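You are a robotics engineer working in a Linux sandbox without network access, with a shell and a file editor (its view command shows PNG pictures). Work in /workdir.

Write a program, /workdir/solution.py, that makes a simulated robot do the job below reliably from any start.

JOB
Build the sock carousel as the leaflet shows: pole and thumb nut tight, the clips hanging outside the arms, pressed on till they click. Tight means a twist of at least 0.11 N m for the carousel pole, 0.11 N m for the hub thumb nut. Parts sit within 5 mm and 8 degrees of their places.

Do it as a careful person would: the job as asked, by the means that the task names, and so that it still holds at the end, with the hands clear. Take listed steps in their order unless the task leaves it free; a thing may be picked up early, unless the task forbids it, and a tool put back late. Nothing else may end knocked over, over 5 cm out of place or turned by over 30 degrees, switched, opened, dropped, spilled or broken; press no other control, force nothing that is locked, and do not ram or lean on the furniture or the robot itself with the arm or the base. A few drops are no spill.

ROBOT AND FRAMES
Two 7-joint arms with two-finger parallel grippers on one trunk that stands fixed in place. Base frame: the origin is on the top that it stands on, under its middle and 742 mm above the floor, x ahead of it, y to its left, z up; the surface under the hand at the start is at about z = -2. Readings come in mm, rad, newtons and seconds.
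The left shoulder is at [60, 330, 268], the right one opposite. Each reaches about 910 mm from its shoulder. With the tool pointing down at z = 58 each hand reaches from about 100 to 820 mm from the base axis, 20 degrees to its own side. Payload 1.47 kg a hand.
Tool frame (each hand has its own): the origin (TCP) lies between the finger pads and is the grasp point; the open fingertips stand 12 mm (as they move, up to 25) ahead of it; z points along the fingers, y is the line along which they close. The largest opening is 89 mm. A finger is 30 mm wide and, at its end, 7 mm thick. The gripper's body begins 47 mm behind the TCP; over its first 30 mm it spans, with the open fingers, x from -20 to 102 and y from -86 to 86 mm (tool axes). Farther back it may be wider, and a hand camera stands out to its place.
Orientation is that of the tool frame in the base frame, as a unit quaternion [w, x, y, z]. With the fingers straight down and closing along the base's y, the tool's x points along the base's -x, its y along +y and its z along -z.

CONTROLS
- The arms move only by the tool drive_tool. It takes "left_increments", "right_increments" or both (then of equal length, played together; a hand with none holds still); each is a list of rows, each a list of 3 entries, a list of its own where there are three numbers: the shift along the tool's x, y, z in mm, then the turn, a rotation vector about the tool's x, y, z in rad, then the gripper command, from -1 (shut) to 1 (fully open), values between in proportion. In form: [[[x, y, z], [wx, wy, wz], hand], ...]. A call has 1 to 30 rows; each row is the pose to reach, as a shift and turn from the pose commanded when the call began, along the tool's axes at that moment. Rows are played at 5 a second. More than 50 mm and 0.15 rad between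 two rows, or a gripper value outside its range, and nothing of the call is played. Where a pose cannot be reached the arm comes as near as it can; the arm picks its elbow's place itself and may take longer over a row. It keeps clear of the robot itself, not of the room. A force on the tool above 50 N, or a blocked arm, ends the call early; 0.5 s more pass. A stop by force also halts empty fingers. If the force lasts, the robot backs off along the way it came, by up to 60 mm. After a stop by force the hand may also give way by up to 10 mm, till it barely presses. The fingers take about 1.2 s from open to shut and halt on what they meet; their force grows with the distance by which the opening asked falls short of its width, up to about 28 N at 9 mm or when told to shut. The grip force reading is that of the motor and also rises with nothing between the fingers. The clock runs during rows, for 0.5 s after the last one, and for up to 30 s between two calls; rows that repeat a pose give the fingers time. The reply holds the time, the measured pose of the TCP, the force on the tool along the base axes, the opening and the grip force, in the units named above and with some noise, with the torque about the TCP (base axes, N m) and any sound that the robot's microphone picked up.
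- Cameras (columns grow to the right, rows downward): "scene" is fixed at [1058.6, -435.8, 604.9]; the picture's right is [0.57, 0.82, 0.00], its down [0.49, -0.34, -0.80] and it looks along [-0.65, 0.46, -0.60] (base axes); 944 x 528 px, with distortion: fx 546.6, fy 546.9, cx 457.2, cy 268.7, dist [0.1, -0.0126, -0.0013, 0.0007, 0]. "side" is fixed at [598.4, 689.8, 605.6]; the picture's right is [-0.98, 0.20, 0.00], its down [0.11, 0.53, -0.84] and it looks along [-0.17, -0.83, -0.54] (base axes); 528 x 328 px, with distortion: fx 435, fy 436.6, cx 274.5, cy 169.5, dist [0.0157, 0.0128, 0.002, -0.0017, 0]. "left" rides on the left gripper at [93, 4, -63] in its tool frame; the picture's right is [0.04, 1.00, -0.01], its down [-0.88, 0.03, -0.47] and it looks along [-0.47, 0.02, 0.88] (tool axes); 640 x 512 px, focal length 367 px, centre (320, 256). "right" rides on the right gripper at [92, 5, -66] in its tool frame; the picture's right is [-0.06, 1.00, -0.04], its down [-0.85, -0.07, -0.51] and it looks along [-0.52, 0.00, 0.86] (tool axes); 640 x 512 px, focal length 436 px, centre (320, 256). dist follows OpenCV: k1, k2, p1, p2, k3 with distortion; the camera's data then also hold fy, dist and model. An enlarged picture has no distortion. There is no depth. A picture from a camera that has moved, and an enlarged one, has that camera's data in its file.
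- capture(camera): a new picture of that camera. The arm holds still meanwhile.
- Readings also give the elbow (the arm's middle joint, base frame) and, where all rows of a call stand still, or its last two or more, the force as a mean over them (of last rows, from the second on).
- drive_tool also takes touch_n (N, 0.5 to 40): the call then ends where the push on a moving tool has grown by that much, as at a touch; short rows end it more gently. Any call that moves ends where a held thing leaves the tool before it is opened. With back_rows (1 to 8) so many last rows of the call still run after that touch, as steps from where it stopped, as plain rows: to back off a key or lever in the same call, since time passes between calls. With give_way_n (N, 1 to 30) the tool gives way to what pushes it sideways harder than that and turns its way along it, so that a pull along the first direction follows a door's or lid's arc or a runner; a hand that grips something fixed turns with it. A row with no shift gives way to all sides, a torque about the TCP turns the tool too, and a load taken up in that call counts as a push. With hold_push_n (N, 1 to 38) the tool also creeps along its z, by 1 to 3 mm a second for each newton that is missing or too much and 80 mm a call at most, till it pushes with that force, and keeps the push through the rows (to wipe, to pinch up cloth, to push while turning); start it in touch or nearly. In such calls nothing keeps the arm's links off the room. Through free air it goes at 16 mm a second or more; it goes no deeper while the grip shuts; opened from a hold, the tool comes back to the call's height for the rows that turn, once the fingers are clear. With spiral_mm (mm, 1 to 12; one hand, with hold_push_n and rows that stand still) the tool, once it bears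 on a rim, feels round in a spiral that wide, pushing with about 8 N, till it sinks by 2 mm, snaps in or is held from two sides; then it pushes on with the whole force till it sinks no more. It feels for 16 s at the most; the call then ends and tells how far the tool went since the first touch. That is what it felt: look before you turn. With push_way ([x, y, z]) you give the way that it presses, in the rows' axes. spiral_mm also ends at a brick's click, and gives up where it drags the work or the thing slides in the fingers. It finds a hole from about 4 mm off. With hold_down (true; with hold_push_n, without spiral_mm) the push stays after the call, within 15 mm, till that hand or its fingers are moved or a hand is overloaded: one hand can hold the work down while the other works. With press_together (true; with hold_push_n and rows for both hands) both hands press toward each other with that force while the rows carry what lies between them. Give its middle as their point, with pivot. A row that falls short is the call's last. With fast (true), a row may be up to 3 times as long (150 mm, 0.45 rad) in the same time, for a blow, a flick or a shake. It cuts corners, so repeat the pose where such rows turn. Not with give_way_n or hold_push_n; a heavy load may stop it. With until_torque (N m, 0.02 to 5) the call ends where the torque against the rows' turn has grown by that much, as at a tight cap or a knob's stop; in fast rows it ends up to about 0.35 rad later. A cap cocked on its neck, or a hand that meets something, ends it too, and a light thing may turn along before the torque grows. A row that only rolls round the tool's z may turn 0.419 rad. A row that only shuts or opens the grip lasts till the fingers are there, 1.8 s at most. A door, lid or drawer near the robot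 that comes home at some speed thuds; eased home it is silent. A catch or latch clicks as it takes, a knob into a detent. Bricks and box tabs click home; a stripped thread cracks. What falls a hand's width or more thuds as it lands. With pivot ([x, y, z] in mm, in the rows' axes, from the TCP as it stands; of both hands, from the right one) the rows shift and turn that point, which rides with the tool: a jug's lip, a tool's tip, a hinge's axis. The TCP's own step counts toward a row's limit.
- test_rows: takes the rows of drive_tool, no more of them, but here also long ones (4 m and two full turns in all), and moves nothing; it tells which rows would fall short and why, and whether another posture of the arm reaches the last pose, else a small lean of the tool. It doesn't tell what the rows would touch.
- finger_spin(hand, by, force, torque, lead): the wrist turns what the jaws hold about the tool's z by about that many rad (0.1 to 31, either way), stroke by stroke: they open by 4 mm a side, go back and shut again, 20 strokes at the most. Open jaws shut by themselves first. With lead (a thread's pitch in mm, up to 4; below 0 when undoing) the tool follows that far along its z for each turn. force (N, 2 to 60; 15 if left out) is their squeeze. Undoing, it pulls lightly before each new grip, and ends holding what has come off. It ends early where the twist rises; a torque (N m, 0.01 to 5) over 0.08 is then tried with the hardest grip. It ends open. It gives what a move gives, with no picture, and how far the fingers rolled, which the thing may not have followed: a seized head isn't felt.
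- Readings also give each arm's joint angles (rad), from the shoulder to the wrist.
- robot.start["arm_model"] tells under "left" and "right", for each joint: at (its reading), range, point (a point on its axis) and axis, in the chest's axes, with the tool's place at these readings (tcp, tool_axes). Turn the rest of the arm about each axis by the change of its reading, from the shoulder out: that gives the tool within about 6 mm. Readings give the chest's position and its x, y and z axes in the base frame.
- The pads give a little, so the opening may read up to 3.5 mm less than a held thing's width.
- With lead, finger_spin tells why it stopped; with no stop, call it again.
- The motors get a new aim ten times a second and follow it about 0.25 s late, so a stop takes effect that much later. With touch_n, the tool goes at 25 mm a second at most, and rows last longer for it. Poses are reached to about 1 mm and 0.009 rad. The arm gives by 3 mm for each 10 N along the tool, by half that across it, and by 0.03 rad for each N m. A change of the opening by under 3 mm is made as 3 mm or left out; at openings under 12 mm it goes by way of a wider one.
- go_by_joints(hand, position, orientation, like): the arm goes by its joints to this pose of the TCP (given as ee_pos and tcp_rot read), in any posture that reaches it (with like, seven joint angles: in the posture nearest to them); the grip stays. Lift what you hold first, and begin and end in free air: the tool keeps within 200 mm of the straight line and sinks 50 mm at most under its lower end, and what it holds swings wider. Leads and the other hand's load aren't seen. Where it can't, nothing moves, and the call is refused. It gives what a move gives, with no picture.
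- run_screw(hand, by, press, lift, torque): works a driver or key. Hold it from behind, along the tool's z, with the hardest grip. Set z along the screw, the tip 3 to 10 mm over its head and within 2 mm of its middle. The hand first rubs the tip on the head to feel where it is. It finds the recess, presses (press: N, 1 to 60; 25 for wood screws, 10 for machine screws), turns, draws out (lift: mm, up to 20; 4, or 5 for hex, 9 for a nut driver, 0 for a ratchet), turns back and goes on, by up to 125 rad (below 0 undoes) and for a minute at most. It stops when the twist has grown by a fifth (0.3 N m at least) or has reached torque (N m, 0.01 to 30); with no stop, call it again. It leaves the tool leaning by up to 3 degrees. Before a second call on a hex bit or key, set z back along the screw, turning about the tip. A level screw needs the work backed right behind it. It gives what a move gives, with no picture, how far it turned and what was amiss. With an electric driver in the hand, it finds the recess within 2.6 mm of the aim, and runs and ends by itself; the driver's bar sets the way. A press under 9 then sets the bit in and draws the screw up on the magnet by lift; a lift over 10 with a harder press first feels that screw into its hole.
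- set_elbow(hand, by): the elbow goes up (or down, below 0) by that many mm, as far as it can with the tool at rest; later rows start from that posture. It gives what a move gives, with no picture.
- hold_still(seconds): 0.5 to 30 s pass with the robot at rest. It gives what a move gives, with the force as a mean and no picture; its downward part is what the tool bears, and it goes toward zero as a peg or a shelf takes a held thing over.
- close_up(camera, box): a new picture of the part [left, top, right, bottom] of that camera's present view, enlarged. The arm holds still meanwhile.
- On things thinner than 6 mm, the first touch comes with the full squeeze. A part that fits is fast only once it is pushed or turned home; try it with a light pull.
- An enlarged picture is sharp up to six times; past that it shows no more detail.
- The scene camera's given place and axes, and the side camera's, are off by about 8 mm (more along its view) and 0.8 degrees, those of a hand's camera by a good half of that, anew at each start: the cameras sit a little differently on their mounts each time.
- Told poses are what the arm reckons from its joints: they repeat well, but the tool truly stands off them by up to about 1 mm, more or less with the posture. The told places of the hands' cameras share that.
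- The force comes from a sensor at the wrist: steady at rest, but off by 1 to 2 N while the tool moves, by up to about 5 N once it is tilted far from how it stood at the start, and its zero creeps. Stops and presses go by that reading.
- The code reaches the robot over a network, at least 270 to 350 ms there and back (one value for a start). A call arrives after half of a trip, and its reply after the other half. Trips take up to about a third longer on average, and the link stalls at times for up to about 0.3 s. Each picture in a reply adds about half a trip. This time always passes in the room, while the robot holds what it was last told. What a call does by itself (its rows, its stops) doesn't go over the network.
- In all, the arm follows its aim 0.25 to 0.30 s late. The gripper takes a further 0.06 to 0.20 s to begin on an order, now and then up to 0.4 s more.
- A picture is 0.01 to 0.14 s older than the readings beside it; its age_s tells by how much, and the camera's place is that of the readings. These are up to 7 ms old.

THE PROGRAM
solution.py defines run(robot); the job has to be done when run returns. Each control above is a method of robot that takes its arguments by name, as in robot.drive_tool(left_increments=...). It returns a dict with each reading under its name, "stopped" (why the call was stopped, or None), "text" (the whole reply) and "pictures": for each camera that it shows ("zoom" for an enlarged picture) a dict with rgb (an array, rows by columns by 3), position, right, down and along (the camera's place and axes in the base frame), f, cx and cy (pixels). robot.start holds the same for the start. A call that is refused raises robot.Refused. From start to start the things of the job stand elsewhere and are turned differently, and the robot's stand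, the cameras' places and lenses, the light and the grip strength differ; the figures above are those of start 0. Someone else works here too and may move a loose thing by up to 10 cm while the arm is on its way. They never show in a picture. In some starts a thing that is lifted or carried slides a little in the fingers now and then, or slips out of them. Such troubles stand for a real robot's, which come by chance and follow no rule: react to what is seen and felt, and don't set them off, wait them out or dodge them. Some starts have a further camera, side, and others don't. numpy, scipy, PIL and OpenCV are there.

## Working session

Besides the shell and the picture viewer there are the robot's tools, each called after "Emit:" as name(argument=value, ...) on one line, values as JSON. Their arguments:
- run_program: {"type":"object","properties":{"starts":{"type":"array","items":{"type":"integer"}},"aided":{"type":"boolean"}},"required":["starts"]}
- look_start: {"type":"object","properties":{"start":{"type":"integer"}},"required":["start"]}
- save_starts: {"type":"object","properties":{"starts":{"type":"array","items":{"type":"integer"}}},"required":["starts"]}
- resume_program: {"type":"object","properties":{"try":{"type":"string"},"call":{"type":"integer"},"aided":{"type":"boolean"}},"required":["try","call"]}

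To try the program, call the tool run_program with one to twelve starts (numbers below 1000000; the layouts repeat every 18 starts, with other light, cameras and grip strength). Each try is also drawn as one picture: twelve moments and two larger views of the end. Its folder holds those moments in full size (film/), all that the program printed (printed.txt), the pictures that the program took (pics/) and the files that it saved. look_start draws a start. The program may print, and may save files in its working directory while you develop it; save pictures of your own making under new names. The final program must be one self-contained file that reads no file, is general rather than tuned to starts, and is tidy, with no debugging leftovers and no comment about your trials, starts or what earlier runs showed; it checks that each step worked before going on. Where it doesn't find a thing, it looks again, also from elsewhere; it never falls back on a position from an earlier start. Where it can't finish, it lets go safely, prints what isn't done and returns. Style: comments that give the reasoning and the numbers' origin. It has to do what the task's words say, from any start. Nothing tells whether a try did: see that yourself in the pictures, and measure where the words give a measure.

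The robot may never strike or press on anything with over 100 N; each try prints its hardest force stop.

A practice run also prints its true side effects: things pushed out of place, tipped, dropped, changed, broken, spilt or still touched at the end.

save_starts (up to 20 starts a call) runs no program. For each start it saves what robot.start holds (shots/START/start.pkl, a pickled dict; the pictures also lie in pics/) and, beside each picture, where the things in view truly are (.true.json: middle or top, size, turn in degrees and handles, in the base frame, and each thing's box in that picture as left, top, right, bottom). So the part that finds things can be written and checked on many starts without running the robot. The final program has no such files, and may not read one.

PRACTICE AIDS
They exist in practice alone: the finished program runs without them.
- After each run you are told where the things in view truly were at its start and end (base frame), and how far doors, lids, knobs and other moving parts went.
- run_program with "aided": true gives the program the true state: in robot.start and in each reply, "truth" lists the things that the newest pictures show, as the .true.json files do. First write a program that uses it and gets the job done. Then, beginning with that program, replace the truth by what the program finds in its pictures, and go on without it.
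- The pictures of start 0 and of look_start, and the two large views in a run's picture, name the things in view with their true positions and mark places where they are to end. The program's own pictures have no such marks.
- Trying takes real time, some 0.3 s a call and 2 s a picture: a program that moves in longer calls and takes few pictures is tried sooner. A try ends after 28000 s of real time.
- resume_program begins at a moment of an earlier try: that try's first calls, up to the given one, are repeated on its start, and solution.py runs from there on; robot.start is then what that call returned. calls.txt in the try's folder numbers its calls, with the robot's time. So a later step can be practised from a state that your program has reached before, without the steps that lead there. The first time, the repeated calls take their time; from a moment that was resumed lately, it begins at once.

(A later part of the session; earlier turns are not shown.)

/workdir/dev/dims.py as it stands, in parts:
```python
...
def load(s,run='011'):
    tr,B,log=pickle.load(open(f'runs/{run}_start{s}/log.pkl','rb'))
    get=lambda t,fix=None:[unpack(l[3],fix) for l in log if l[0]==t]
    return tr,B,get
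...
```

View /workdir/start0/pics/000_scene.png

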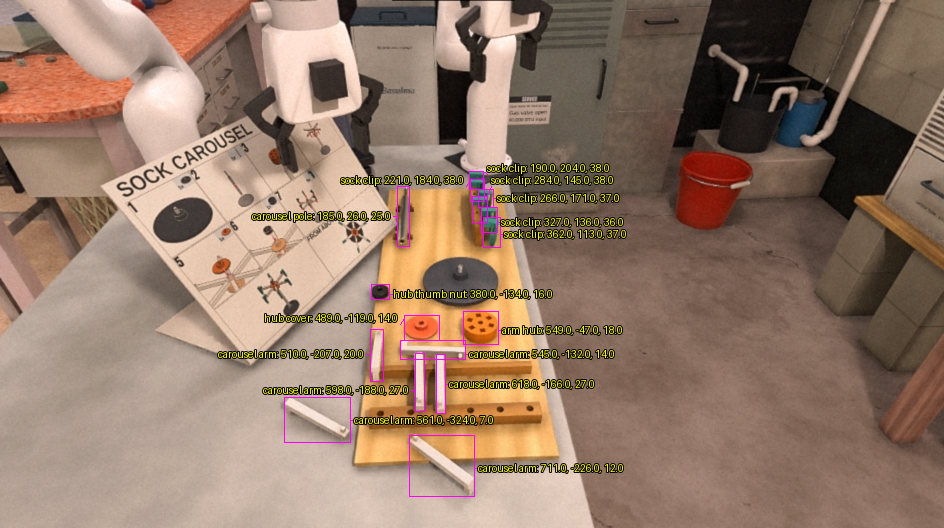

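```bash
cd /workdir && wc -c exp/*.py && cat exp/base3.py && cat exp/e12.py && cat dev/dims.py | head -20 && cat dev/truths.py
```

```text
 2240 exp/base0.py
  498 exp/base1.py
  353 exp/base2.py
 8960 exp/base3.py
 1662 exp/e1.py
 2019 exp/e10.py
 2107 exp/e11.py
 1636 exp/e12.py
 1132 exp/e13.py
  956 exp/e14.py
  969 exp/e15.py
 1281 exp/e2.py
 1036 exp/e3.py
 2223 exp/e4.py
 1347 exp/e5.py
 1088 exp/e6.py
 1427 exp/e7.py
  479 exp/e8.py
 1623 exp/e9.py
33036 total
def say(tag,h,r):
    t=r['text']; extra=[l for l in t.split('\n') if not any(l.startswith(k) for k in ('left_','right_','chest','t:','truth','right joints','left joints','stopped')) and len(l)<400 and l.strip()]
    print(tag,'z',h.T[:3,3],'F',h.force,'M',h.torque,'gap',h.gap,'|',r['stopped'],extra)
def setup(robot,FIX=None):
    sc=Scene(); sc.scale=0.9415; sc.kinds=make_kinds(sc.scale)
    sc.base=shift(527.6,-251.7,5.2)@turn(EZ,6*DEG); sc.furnish(shift(595.7,-61.2,-4.5))
    R=Hand(robot,'right',sc); L=Hand(robot,'left',sc); R.other=L; L.other=R
    R.fix=FIX16
    return sc,R,L
def parts_from_truth(sc,tr):
    names={'arm hub':'hub','hub cover':'cover','carousel arm':'arm','carousel pole':'pole','hub thumb nut':'nut','sock clip':'clip'}
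    for t in tr:
        k=sc.kinds[names[t['name']]]
        sc.parts.append(Part(k,shift(*t['centre'])@turn(EZ,t['yaw']*DEG)@turn(EX,(t['tilt']>60)*np.pi/2)@shift(*-k.shape.middle)))
LOG=[]
def measure(h,shape,T,specs,sigma=(10,10,10,.3,.3,.3),rad=None,tag=''):
    V=[h.look(apply(T,shape.middle),[heading(a*DEG,e*DEG)],d,rad or shape.size/2+6) for a,e,d in specs]; V=[v for v in V if v]
    T=fit(V,shape,T,3,.35,sigma); print('meas',tag,len(V),T[:3,3],T[:3,2],'%.2f'%support(V,shape,T))
    for v in V: LOG.append((tag,h.T,T,pack(v)))
    return T
def take(h,part,st):
    sc=h.scene
    h.jaws(st.grasp.width+PLAY)
    (q,),_=h.chain.solve(st.tool@shift(z=-BACK),[st.q])
    assert h.go(q)
    h.settle(st.tool@shift(z=-20)); r=h.slide(st.tool,10,touch_n=6); h.settle(st.tool)
    say('shut',h,h.jaws(0)); h.load=part; part.state='held'; h.hold=inv(h.T)@part.T
    say('lift',h,h.slide(shift(z=50)@h.T,15))
def inhand(h,tag,point=None,rad=None):
    sh=h.load.kind.shape; T=h.T@h.hold
    v=h.snap(apply(T,sh.middle if point is None else point),rad or sh.size/2+6); T2=fit([v],sh,T,2,.35,(1,1,1,.03,.03,.03)); D=inv(T)@T2
    print('inhand',D[:3,3],rotvec(D[:3,:3])/DEG,'%.2f'%support([v],sh,T2)); LOG.append((tag,h.T,T2,pack(v)))
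    return inv(h.T)@T2
def hover(h,goals,lift):
    sc=h.scene
    st,=stations(h,[Grasp(inv(h.hold),h.gap,0)],goals,sc.solids(),lift+30)
    (q,),_=h.chain.solve(shift(z=lift+30)@st.tool,[st.q]); assert h.go(q)
    h.settle(shift(z=lift)@st.tool); return goals[st.target]
def let_go(h):
    p=h.load; p.T=h.T@h.hold; p.state='fitted'; h.load=None
    say('open',h,h.jaws(h.gap+PLAY+1)); h.slide(h.T@shift(z=-BACK),15)
FIX16=np.array([[0.9999959275932837, -0.0028075659721640703, -0.0005122208117376376, -0.5741310495179798], [0.0028043367777500086, 0.9999768494077372, -0.006199705139165149, -2.3832554765491656], [0.0005296150347086475, 0.006198243451783616, 0.9999806504558113, 5.475806121365988], [0.0, 0.0, 0.0, 1.0]])
START16={'stopped': None, 't': 0.0, 'left_ee_pos': [462.1, 25.4, 344.1], 'left_tcp_rot': [0.0, 0.0, 1.0, 0.0], 'left_contact_force': [0.0, 0.0, 0.0], 'left_torque': [0.0, 0.0, 0.0], 'left_finger_gap': 88.9, 'left_grasp_force': 0.0, 'left_joint angles': [0.471, 0.093, 0.188, 1.599, -0.017, 1.45, -2.48], 'left_elbow': [125.8, 284.8, 554.9], 'right_ee_pos': [387.3, -469.9, 355.3], 'right_tcp_rot': [0.001, 0.0, 1.0, -0.001], 'right_contact_force': [0.0, 0.0, 0.0], 'right_torque': [0.0, 0.0, 0.0], 'right_finger_gap': 88.9, 'right_grasp_force': 0.0, 'right_joint angles': [-1.121, -0.499, 0.538, 2.07, 0.248, 1.51, 2.487], 'right_elbow': [40.0, -228.0, 547.1], 'chest position': [-0.0, 0.0, 268.0], 'chest axes': [[1.0, -0.0003, 0.0], [0.0003, 1.0, 0.0], [0.0, 0.0, 1.0]], 'pictures': {'scene': {'position': [1088.2, -494.3, 789.9], 'right': [0.3674, 0.9301, 0.0], 'down': [0.6793, -0.2683, -0.683], 'along': [-0.6353, 0.2509, -0.7304], 'f': 549.1, 'cx': 481.0, 'cy': 264.0, 'fy': 550.3, 'dist': [0.0515, -0.0178, 0.0002, 0.0003, 0.0], 'model': 'radial', 'age_s': 0.037}, 'right':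 {'position': [294.8, -466.1, 415.7], 'right': [-0.0233, 0.9998, -0.0012], 'down': [0.8586, 0.0206, 0.5123], 'along': [0.5121, 0.0109, -0.8588], 'f': 442.1, 'cx': 320.0, 'cy': 256.0, 'age_s': 0.026}, 'left': {'position': [367.9, 22.2, 407.4], 'right': [0.1106, 0.9939, -0.0034], 'down': [0.8898, -0.0975, 0.4457], 'along': [0.4427, -0.0523, -0.8951], 'f': 367.8, 'cx': 320.0, 'cy': 256.0, 'age_s': 0.039}, 'side': {'position': [1767.4, -755.1, 1073.2], 'right': [0.3591, 0.9333, 0.0], 'down': [0.5302, -0.204, -0.8229], 'along': [-0.7681, 0.2955, -0.5681], 'f': 443.8, 'cx': 272.2, 'cy': 173.7, 'fy': 444.6, 'dist': [-0.0046, 0.0011, -0.0013, -0.0, 0.0], 'model': 'radial', 'age_s': 0.043}}, 'arm_model': {'left': {'at': [0.47194, 0.09338, 0.18797, 1.59925, -0.01745, 1.45089, -2.48081], 'range': [[-3.05433, 3.05433], [-2.02458, 2.05949], [-3.05433, 3.05433], [-0.05236, 3.15905], [-3.05433, 3.05433], [-1.65806, 3.10669], [-3.05433, 3.05433]], 'point': [[60.0, 330.0, 0.0], [60.0, 330.0, 0.0], [84.3, 317.6, 291.8], [125.6, 285.5, 287.0], [402.1, 72.1, 322.9], [402.1, 72.1, 322.9], [462.1, 25.4, 225.8]], 'axis': [[0.0, 0.0, -1.0], [0.4546, 0.8907, 0.0], [-0.083, 0.0424, -0.9956], [0.6123, 0.7904, -0.0174], [-0.7836, 0.6096, 0.1198], [0.6141, 0.7893, -0.0001], [0.0003, -0.0001, 1.0]], 'slides': [False, False, False, False, False, False, False], 'tcp': [462.1, 25.4, 76.0], 'tool_axes': [[-1.0, 0.0004, 0.0003], [0.0004, 1.0, 0.0001], [-0.0003, 0.0001, -1.0]]}, 'right': {'at': [-1.12137, -0.49969, 0.53704, 2.06944, 0.24784, 1.51023, 2.48762], 'range': [[-3.05433, 3.05433], [-2.02458, 2.05949], [-3.05433, 3.05433], [-0.05236, 3.15905], [-3.05433, 3.05433], [-1.65806, 3.10669], [-3.05433, 3.05433]], 'point': [[60.0, -330.0, 0.0], [60.0, -330.0, 0.0], [-1.0, -203.6, 257.2], [40.4, -227.5, 278.8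], [326.7, -423.2, 333.9], [326.7, -423.2, 333.9], [387.2, -469.7, 237.0]], 'axis': [[0.0, 0.0, 1.0], [0.9007, 0.4345, 0.0], [-0.2082, 0.4315, 0.8777], [0.5787, 0.7778, -0.2451], [0.792, -0.6077, -0.0583], [0.6087, 0.7934, -0.0003], [0.0016, -0.0016, -1.0]], 'slides': [False, False, False, False, False, False, False], 'tcp': [387.4, -469.9, 87.2], 'tool_axes': [[-1.0, 0.0004, -0.0016], [0.0004, 1.0, -0.0016], [0.0016, -0.0016, -1.0]]}}}

def resume(robot):
    for p in START16['pictures'].values(): p['rgb']=np.zeros((512,640,3),np.uint8)
    robot.start=START16; sc,R,L=setup(robot); R.call('hold_still',seconds=.5); R.take_aim(); L.take_aim(); R.grip=2*R.gap/89-1
    parts_from_truth(sc,robot.capture(camera='scene')['truth']); return sc,R,L
def tell(robot,name):
    print('   TRUE',[(t['centre'],t['yaw'],t['tilt']) for t in truth(robot.capture(camera='scene'),name) if t['centre'][2]>100])
def mate(h,goals,entry,tag,push=6):
    g=hover(h,goals,entry+8); h.hold=inhand(h,tag+'hover'); h.settle(shift(z=entry+4)@g@inv(h.hold))
    def H(): return (h.T@h.hold)[:3,3]-g[:3,3]
    h.still(2); f=h.force
    for k in range(3):
        r=h.slide(shift(z=-3-H()[2])@h.T,1.5,touch_n=push); print(tag,'touch',H(),h.force-f,bool(r['stopped']),sounds(r))
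        if H()[2]<1 or h.force[2]-f[2]>4: break
    return g,H,f
def sounds(r): return [l for l in r['text'].split('\n') if 'sound' in l or 'click' in l]
def fixed_zoom(robot,cam,point,rad):
    v=View(dict(START16['pictures'][cam],rgb=np.zeros(SIZES[cam],np.uint8)),cam)
    return View(robot.close_up(camera=cam,box=zoom_box(v.project(point),rad*v.px_per_mm(point),v.size))['pictures']['zoom'],cam)
def step_to(h,T):
    rows=h.rows(T,3.); r=h.drive(rows+rows[-1:]*2); return r,np.array(r[h.name+'_mean force'])
def feel(h,g,entry,limit=3.,step=1.5,most=30):
    H=lambda: (h.T@h.hold)[:3,3]-g[:3,3]
    tool=g@inv(h.hold); off=np.zeros(2)
    for z in (entry+6,entry+4,entry+2.5,entry+1.2):
        r,f0=step_to(h,shift(z=z)@tool); print(' app',H()@g[:3,:3],end='')
    print(); z=entry+1.2; tries=[(0.7,0),(-.7,0),(0,.7),(0,-.7),(1.4,0),(-1.4,0)]; stuck=0
    for k in range(most):
        r,f=step_to(h,shift(*off,H()[2]-step)@tool); F=h.force-f0
        print('  ',H()@g[:3,:3],F@g[:3,:3],sounds(r))
        if F[2]>limit:
            if H()[2]<1.2: break
            if H()[2]>entry-2 and tries:
                off=g[:2,:2]@tries.pop(0); print('   retry')
                for z in (entry+3,entry+1.2): step_to(h,shift(*off,z)@tool)
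                continue
            stuck+=1
            if F[2]>12: break
        if H()[2]<entry-1: off=H()[:2]+0.1*F[:2]
    return H,f0
SIZES={'scene': (528, 944, 3), 'right': (512, 640, 3), 'left': (512, 640, 3), 'side': (328, 528, 3)}

def settle(h,T): h.slide(T,15)
Hand.settle=settle
def push(h,tool,f0,most,inward=np.zeros(3),step=2.5,n=30,floor=-3):
    for k in range(n):
        F=h.force-f0; side=F+inward*F[2]; side[2]=0
        r=h.slide(shift(*(0.25*side-step*EZ))@h.aim,bearing=True); F=h.force-f0; D=h.T[:3,3]-tool[:3,3]
        extra={k:v for k,v in r.items() if k not in('text','truth','pictures','t','stopped') and not k.startswith(('left','right','chest'))}
        print('  ',D,F,extra or '',r['stopped'] or '')
        if F[2]>most or D[2]<floor or extra: break
    h.slide(h.T,5,bearing=True); print('  unl',h.T[:3,3]-tool[:3,3],h.force-f0)
def run(robot):
  try:
    sc,R,L=resume(robot); s=sc.scale
    pole=sc.loose('pole')[0]; pole.state='fitted'; pole.T=shift(520.5,-247.8,30.65)
    nut=sc.loose('nut')[0]; nut.T=shift(520.6,-248,232)
    st,=stations(R,[Grasp(shift(z=6*s+tip_reach(28))@turn(EX,np.pi),28,0)],nut.kind.twins(nut.T),sc.solids([nut]),60)
    R.jaws(38); (q,),_=R.chain.solve(st.tool@shift(z=-50),[st.q]); assert R.go(q); R.slide(st.tool@shift(z=-15)); R.slide(st.tool)
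    for k in range(2):
        r=R.call('finger_spin',hand='right',by=25,force=20,torque=.16,lead=1.25); say('spin',R,r); tell(robot,'hub thumb nut'); tell(robot,'carousel pole'); tell(robot,'carousel arm')
        if r['stopped']: break
    r=R.call('finger_spin',hand='right',by=1,force=20,torque=.16,lead=1.25); say('spin again',R,r); tell(robot,'hub thumb nut'); tell(robot,'carousel pole')
    R.take_aim(); R.slide(R.T@shift(z=-50))
    for clip in [c for c in sc.loose('clip') if c.T[2,3]>150]:
        clip.T=measure(R,clip.kind.shape,clip.T,[(240,45,220),(120,45,220)],tag='clip'); g=frame(clip.T[:3,3],EZ,clip.T[:3,0])
        R.jaws(0); tools=[g@shift(0,0,13*s+tip_reach(0))@turn(EX,np.pi)@turn(EZ,a) for a in (np.pi/2,-np.pi/2)]
        k,q=R.reachable([shift(z=40)@t for t in tools],5)[0]; assert R.go(q); tool=tools[k]
        for z in (10,3): R.slide(shift(z=z)@tool)
        push(R,tool,R.force,36,-.15*g[:3,0],step=2,floor=-9,n=40); R.slide(shift(z=40)@tool); tell(robot,'sock clip'); tell(robot,'carousel pole')
        measure(R,clip.kind.shape,clip.T,[(azimuth(g[:3,0])/DEG+d,5,200) for d in (90,-90)],tag='clip')
  finally:
    pickle.dump(LOG,open('log.pkl','wb'))
from lib import *
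def fitdims(views,make,d0,T,pitch,first=2.0,last=0.25,colour=None,sig=None,others=(),rounds=4):
    """views: list of lists (one per instance); T: list of poses"""
    names=list(d0); d=np.array([d0[n] for n in names],float); dd=d.copy(); T=[t.copy() for t in T]
    sd=np.array([(sig or {}).get(n,1.0) for n in names]); n=len(d); N0=n+6*len(T); allv=list({id(v):v for vs in views for v in vs}.values()); N=N0+3*len(allv); off=np.zeros(3*len(allv))
    for reach in narrowing(first,last)+[last]*rounds:
        sh=Shape(make(**dict(zip(names,d))),pitch,colour)
        shs=[]
        for i in range(n):
            for h in (1e-3,-1e-3):
                s2=Shape(make(**dict(zip(names,d+np.eye(n)[i]*h))),pitch,colour)
                if len(s2.core)==len(sh.core): break
            shs.append((s2,h))
        H=np.diag(np.r_[sd**-2.,np.tile([.01]*3+[10]*3,len(T)),np.full(N-N0,16.)]); g=np.r_[-(d-dd)/sd**2,np.zeros(N0-n),-off*16]; res=[]
        for k,(vs,Tk) in enumerate(zip(views,T)):
            for v in vs:
                vis=sh.visible(v,Tk,others)
                if len(vis[0])<4: continue
                e=Edges(v,sh,Tk,reach,vis); J=np.zeros((N,len(e.index))); eye=np.linalg.solve(Tk[:3,:3],v.eye-Tk[:3,3])
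                for i,(s2,h) in enumerate(shs): J[i]=((v.project(apply(Tk,s2.contour(eye)[0][e.index]))-e.pixels)*e.normal).sum(1)/h
import json,glob,pickle
def truth(s):
    th={}
    for f in sorted(glob.glob(f'/workdir/shots/{s}/pics/*.true.json')):
        for t in json.load(open(f))['things']:
            th[(t['name'],tuple(t.get('centre',t.get('top',[0]))))]=t
    return list(th.values())
if __name__=='__main__':
  for s in range(18):
    T=truth(s)
    d=pickle.load(open(f'shots/{s}/start.pkl','rb'))
    print('--',s,'f',d['pictures']['left']['f'],d['pictures']['right']['f'],d['pictures']['left']['rgb'].shape, d['left_ee_pos'],d['right_ee_pos'])
    for n in sorted(set(t['name'] for t in T)):
        L=[t for t in T if t['name']==n]
        if n=='sock clip' and s>2: 
            print('  ',n,L[0]['size'],' '.join(f"y{t['yaw']:.0f}t{t['tilt']}" for t in L)); continue
        print('  ',n[-5:],[int(x) for x in L[0]['size']],' '.join(f"{[int(x) for x in t['centre']]}y{t['yaw']:.0f}t{t['tilt']}".replace(' ','') for t in L))
```

```bash
cd /workdir && ls runs/019_start16 | head; tail -5 runs/019_start16/calls.txt | cut -c1-250; grep -n "finger_spin" runs/0*/calls.txt | cut -c1-220 | tail -8; python3 -c "
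import pickle
s=pickle.load(open('shots/16/start.pkl','rb'));print(s.keys())"; cat shots/16/pics/*scene*.true.json | head -c 900
```

```text
calls.txt
film
film.png
log.pkl
pics
printed.txt
solution.py
591 1114.7 s go_by_joints
592 1115.0 s close_up
593 1116.8 s go_by_joints
594 1119.7 s go_by_joints
595 1120.0 s close_up
runs/021_start16/calls.txt:69:69 169.7 s finger_spin
runs/021_start16/calls.txt:71:71 215.3 s finger_spin
runs/021_start16/calls.txt:488:488 921.8 s finger_spin
runs/021_start16/calls.txt:492:492 984.8 s finger_spin
runs/021_start16/calls.txt:601:601 1178.2 s finger_spin
runs/021_start16/calls.txt:625:625 1212.9 s finger_spin
runs/021_start16/calls.txt:687:687 1282.8 s finger_spin
runs/021_start16/calls.txt:689:689 1295.9 s finger_spin
dict_keys(['stopped', 'text', 't', 'left_ee_pos', 'left_tcp_rot', 'left_contact_force', 'left_torque', 'left_finger_gap', 'left_grasp_force', 'left_joint angles', 'left_elbow', 'right_ee_pos', 'right_tcp_rot', 'right_contact_force', 'right_torque', 'right_finger_gap', 'right_grasp_force', 'right_joint angles', 'right_elbow', 'chest position', 'chest axes', 'pictures', 'arm_model'])
{"time_s": 0.0, "things": [{"name": "arm hub", "centre": [395.0, -293.0, 15.0], "size": [53.0, 53.0, 19.0], "yaw": -82.0, "tilt": 0, "foot_top_z": [6.0, 25.0], "box": [438, 245, 466, 272]}, {"name": "hub cover", "centre": [391.0, -178.0, 12.0], "size": [53.0, 53.0, 11.0], "yaw": 99.0, "tilt": 0, "foot_top_z": [6.0, 17.0], "box": [493, 234, 520, 254]}, {"name": "carousel arm", "centre": [320.0, -380.0, 12.0], "size": [93.0, 11.0, 31.0], "yaw": -178.0, "tilt": 90, "foot_top_z": [6.0, 17.0], "box": [390, 227, 409, 265]}, {"name": "carousel arm", "centre": [136.0, -153.0, 1.0], "size": [93.0, 11.0, 31.0], "yaw": -80.0, "tilt": 90, "foot_top_z": [-4.0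, 7.0], "box": [455, 157, 491, 179]}, {"name": "carousel arm", "centre": [234.0, -87.0, 5.0], "size": [93.0, 11.0, 31.0], "yaw": 84.0, "tilt": 9, "foot_top_z": [-18.0, 27.0], "box": [495, 180, 538, 194]}, {"name": "carousel arm", "centre": [285.0
```

```bash
cd /workdir && cat exp/e9.py exp/e10.py exp/e11.py exp/e13.py | cut -c1-260; cat dev/dims.py | tail -12
```

```text
def run(robot):
  try:
    sc,R,L=resume(robot); s=sc.scale
    pole=sc.loose('pole')[0]; pole.state='fitted'; pole.T=shift(520.5,-247.8,30.65)
    hub=sc.loose('hub')[0]; hub.state='fitted'
    hub.T=measure(R,hub.kind.shape,hub.T,[(180,55,200),(270,55,200)],tag='hub')
    sc.kinds['arm'].grasps=[g for g in sc.kinds['arm'].grasps if g.T[0,0]<0 and g.T[0,3]<27]
    for arm in [a for a in sc.loose('arm') if a.middle[2]>20]:
        arm.T=measure(R,arm.kind.shape,arm.T,[(20,60,200),(290,55,200)],tag='arm')
        def sockets():
            G=[hub.T@turn(EZ,k*np.pi/3)@shift(18*s,0,20*s) for k in range(6)]
            return [frame(g[:3,3],EZ,g[:3,0]) for g in G if all(norm(g[:3,3]-p.T[:3,3])>8 for p in sc.parts if p.state=='fitted')]
        st=direct(R,arm,sockets(),sc.solids([arm]),60)
        if not st: print('none'); continue
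        print(st.grasp.T[:3,3],st.tool[:3,2])
        take(R,arm,st); R.hold=inhand(R,'armin'); print('hold y',apply(R.hold,[[0,0,-14],[20,0,5],[80,0,5]])[:,1])
        g=hover(R,sockets(),25); v=R.snap(g[:3,3],45); T0=hub.T
        hub.T=fit([v],hub.kind.shape,hub.T,2.5,.35,(.7,.7,.3,.04,.04,.1),others=sc.solids([hub])+placed(arm.kind.solids,R.T@R.hold))
        LOG.append(('hubhover',R.T@R.hold,hub.T,pack(v))); print('hub',hub.T[:3,3]-T0[:3,3],hub.T[:3,2])
        for cam in ('scene','side'): LOG.append(('x'+cam,R.T@R.hold,hub.T,pack(fixed_zoom(robot,cam,g[:3,3],60))))
        g=min(sockets(),key=lambda k:norm(k[:3,3]-g[:3,3]))
        feel(R,g,15*s)
        let_go(R); tell(robot,'arm hub'); tell(robot,'carousel arm')
  finally:
    pickle.dump(LOG,open('log.pkl','wb'))
def run(robot):
  try:
    sc,R,L=resume(robot); s=sc.scale
    pole=sc.loose('pole')[0]; pole.state='fitted'; pole.T=shift(520.5,-247.8,30.65)
    hub=sc.loose('hub')[0]; hub.state='fitted'; hub.T=shift(520.9,-247.7,190.3)@turn(EZ,-156.3*DEG)
    R.slide(shift(z=60)@R.T); C=R.T.copy()
    def raw(d,n=1,w=(0,0,0)):
        nonlocal C
        R.drive([[list(d),list(w),R.grip]]*n); C=C@pose(rot(w),d); D=inv(C)@R.T; return np.r_[D[:3,3],rotvec(D[:3,:3])/DEG]
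    for d,n in (((0,0,0),1),((0,0,0),3),((0,0,1),1),((0,0,1),3),((.3,0,0),3)):
        print(d,n); print(np.array([raw(d,n) for k in range(5)]).T)
    R.jaws(0)
    for arm in [a for a in sc.loose('arm') if a.middle[2]>215]:
        g=frame(hub.T[:3,3],EZ,arm.T[:3,0])@shift(18*s,0,20*s)
        tools=[g@shift(6,0,10*s+tip_reach(0))@turn(EX,np.pi)@turn(EZ,a) for a in (0,np.pi)]
        k,q=R.reachable([shift(z=50)@t for t in tools],5)[0]; assert R.go(q); tool=tools[k]
        r,f0=step_to(R,shift(z=14)@tool)
        for i in range(30):
            r=R.drive([[[0,0,1.5],[0,0,0],-1]]*3); F=R.force-f0; print('%.1f:%.1f'%(R.T[2,3]-tool[2,3],F[2]),*sounds(r),end=' ')
            if F[2]>30: break
        print(F); R.slide(shift(z=50)@tool); arm.T=g; tell(robot,'carousel arm')
    cover=sc.loose('cover')[0]
    cover.T=measure(R,cover.kind.shape,cover.T,[(180,55,200),(270,55,200)],(10,10,10,.3,.3,1e-4),tag='cover')
    goals=cover.kind.twins(hub.T@shift(z=30*s))
    st=direct(R,cover,goals,sc.solids([cover]),70); take(R,cover,st)
    g=hover(R,goals,33); R.hold=inhand(R,'coverhover'); feel(R,g,24*s,step=2.5); let_go(R); tell(robot,'hub cover')
    nut=sc.loose('nut')[0]
    nut.T=measure(R,nut.kind.shape,nut.T,[(180,55,200),(320,60,200)],(10,10,10,.3,.3,1e-4),tag='nut')
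    goals=nut.kind.twins(hub.T@shift(z=41.2*s))
    st=direct(R,nut,goals,sc.solids([nut]),70); take(R,nut,st)
    g=hover(R,goals,25); R.hold=inhand(R,'nuthover'); feel(R,g,12.3*s,most=10)
    tell(robot,'hub thumb nut')
  finally:
    pickle.dump(LOG,open('log.pkl','wb'))
def run(robot):
  try:
    sc,R,L=resume(robot); s=sc.scale
    pole=sc.loose('pole')[0]; pole.state='fitted'; pole.T=shift(520.5,-247.8,30.65)
    hubT=shift(520.9,-247.7,190.3)
    if not sc.loose('nut'): sc.parts.append(Part(sc.kinds['nut'],None))
    nut=sc.loose('nut')[0]; nut.T=shift(504.7,-131.7,5.8)
    goals=nut.kind.twins(hubT@shift(z=41.2*s))
    st=direct(R,nut,goals,sc.solids([nut]),70); t=time.process_time(); take(R,nut,st); print('cpu',time.process_time()-t)
    g=hover(R,goals,25); R.hold=inhand(R,'nuthover'); tool=g@inv(R.hold)
    for z in (18,15,13): R.slide(shift(z=z)@tool)
    push(R,tool,R.force,5,step=2); let_go(R); tell(robot,'hub thumb nut')
    top=nut.T@shift(z=6*s+tip_reach(28)); R.slide(frame(top[:3,3],-EZ,R.T[:3,0]),10)
    for k in range(2):
        r=R.call('finger_spin',hand='right',by=25,force=20,torque=.14,lead=1.25); say('spin',R,r); tell(robot,'hub thumb nut'); tell(robot,'carousel pole'); tell(robot,'carousel arm')
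        if r['stopped']: break
    R.take_aim(); R.slide(R.T@shift(z=-50))
    arms=[a for a in sc.loose('arm') if a.middle[2]>200]
    for clip in sorted(sc.loose('clip'),key=lambda c:c.T[0,3])[1:3]:
        clip.T=measure(R,clip.kind.shape,clip.T,[(240,45,220),(290,45,220)],tag='clip')
        for a in arms: a.T=measure(R,a.kind.shape,a.T,[(200,60,200),(290,55,200)],tag='arm')
        goals=[a.T@shift(88*s,0,10*s) for a in arms]
        st=direct(R,clip,goals,sc.solids([clip]),70); print(st.grasp.T[:3,3],st.grasp.width); take(R,clip,st); inhand(R,'clipin')
        g=hover(R,goals,20); R.hold=inhand(R,'cliphover'); tool=g@inv(R.hold)
        arms=[a for a,k in zip(arms,goals) if k is not g]
        for z in (14,11,9): R.slide(shift(z=z)@tool)
        for cam in ('scene','side'): LOG.append(('x'+cam,R.T@R.hold,g,pack(fixed_zoom(robot,cam,g[:3,3],60))))
        push(R,tool,R.force,30,-.15*g[:3,0],step=2); let_go(R); tell(robot,'sock clip'); tell(robot,'carousel pole')
        measure(R,clip.kind.shape,clip.T,[(azimuth(g[:3,0])/DEG+d,20,200) for d in (90,-90)],tag='clip')
  finally:
    pickle.dump(LOG,open('log.pkl','wb'))
def run(robot):
    sc,R,L=resume(robot); s=sc.scale
    pole=sc.loose('pole')[0]; pole.state='fitted'; pole.T=shift(520.5,-247.8,30.65)
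    nut=sc.loose('nut')[0]; nut.T=shift(520.6,-248,232)
    st,=stations(R,[Grasp(shift(z=6*s+tip_reach(28))@turn(EX,np.pi),28,0)],nut.kind.twins(nut.T),sc.solids([nut]),60)
    R.jaws(38); (q,),_=R.chain.solve(st.tool@shift(z=-50),[st.q]); assert R.go(q); R.slide(st.tool@shift(z=-15)); R.slide(st.tool)
    def yaws():
        t=robot.capture(camera='scene'); return [truth(t,n)[0]['yaw'] for n in ('hub thumb nut','carousel pole')]
    def roll(d,n):
        R.take_aim(); R.jaws(0); print('roll',d,yaws())
        for k in range(n):
            r=R.drive([[[0,0,0],[0,0,d],-1]]); print('%.2f'%R.torque[2],r.get('heard',''),yaws() if k%4==3 else '',end=' ')
        print(); R.jaws(38)
    for tq in (.16,.13):
        r=R.call('finger_spin',hand='right',by=25,force=20,torque=tq,lead=1.25); say('spin',R,r); roll(-.02,16)
    roll(.04,28)
    for tq in (.2,.3):
        r=R.call('finger_spin',hand='right',by=1,force=20,torque=tq,lead=1.25); say('spin',R,r); print(yaws())
    roll(-.02,12)
        fix,T1=calib(V,sh,T@turn(EZ,a*DEG)); best.append((support(V,sh,T1),a,fix,T1))
    _,a,fix,T1=max(best); print(h['centre'],[b[0] for b in best])
    for it in range(2):
        for v in V: v.T=v.told@fix
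        sc=norm(T1[:3,0]); T1[:3,:3]/=sc
        d,(T1,),sh=fitdims([V],hubm,{k:x*sc for k,x in d.items()},[T1],2.0,1.0)
        fix,T1=calib(V,sh,T1)
    for v in V:
        x=align([(v,sh,lambda x: v.T@shift(*x)@inv(v.T)@T1)],[1,1,1],[.5,.3,.2,.2]); print(x,round(support([v],sh,T1),2),end=' ')
    print()
    pickle.dump((fix,d,T1),open(f'dev/cal{s}.pkl','wb'))
  tile([draw(v,sh,T1) for v in V[:3]],3)
```

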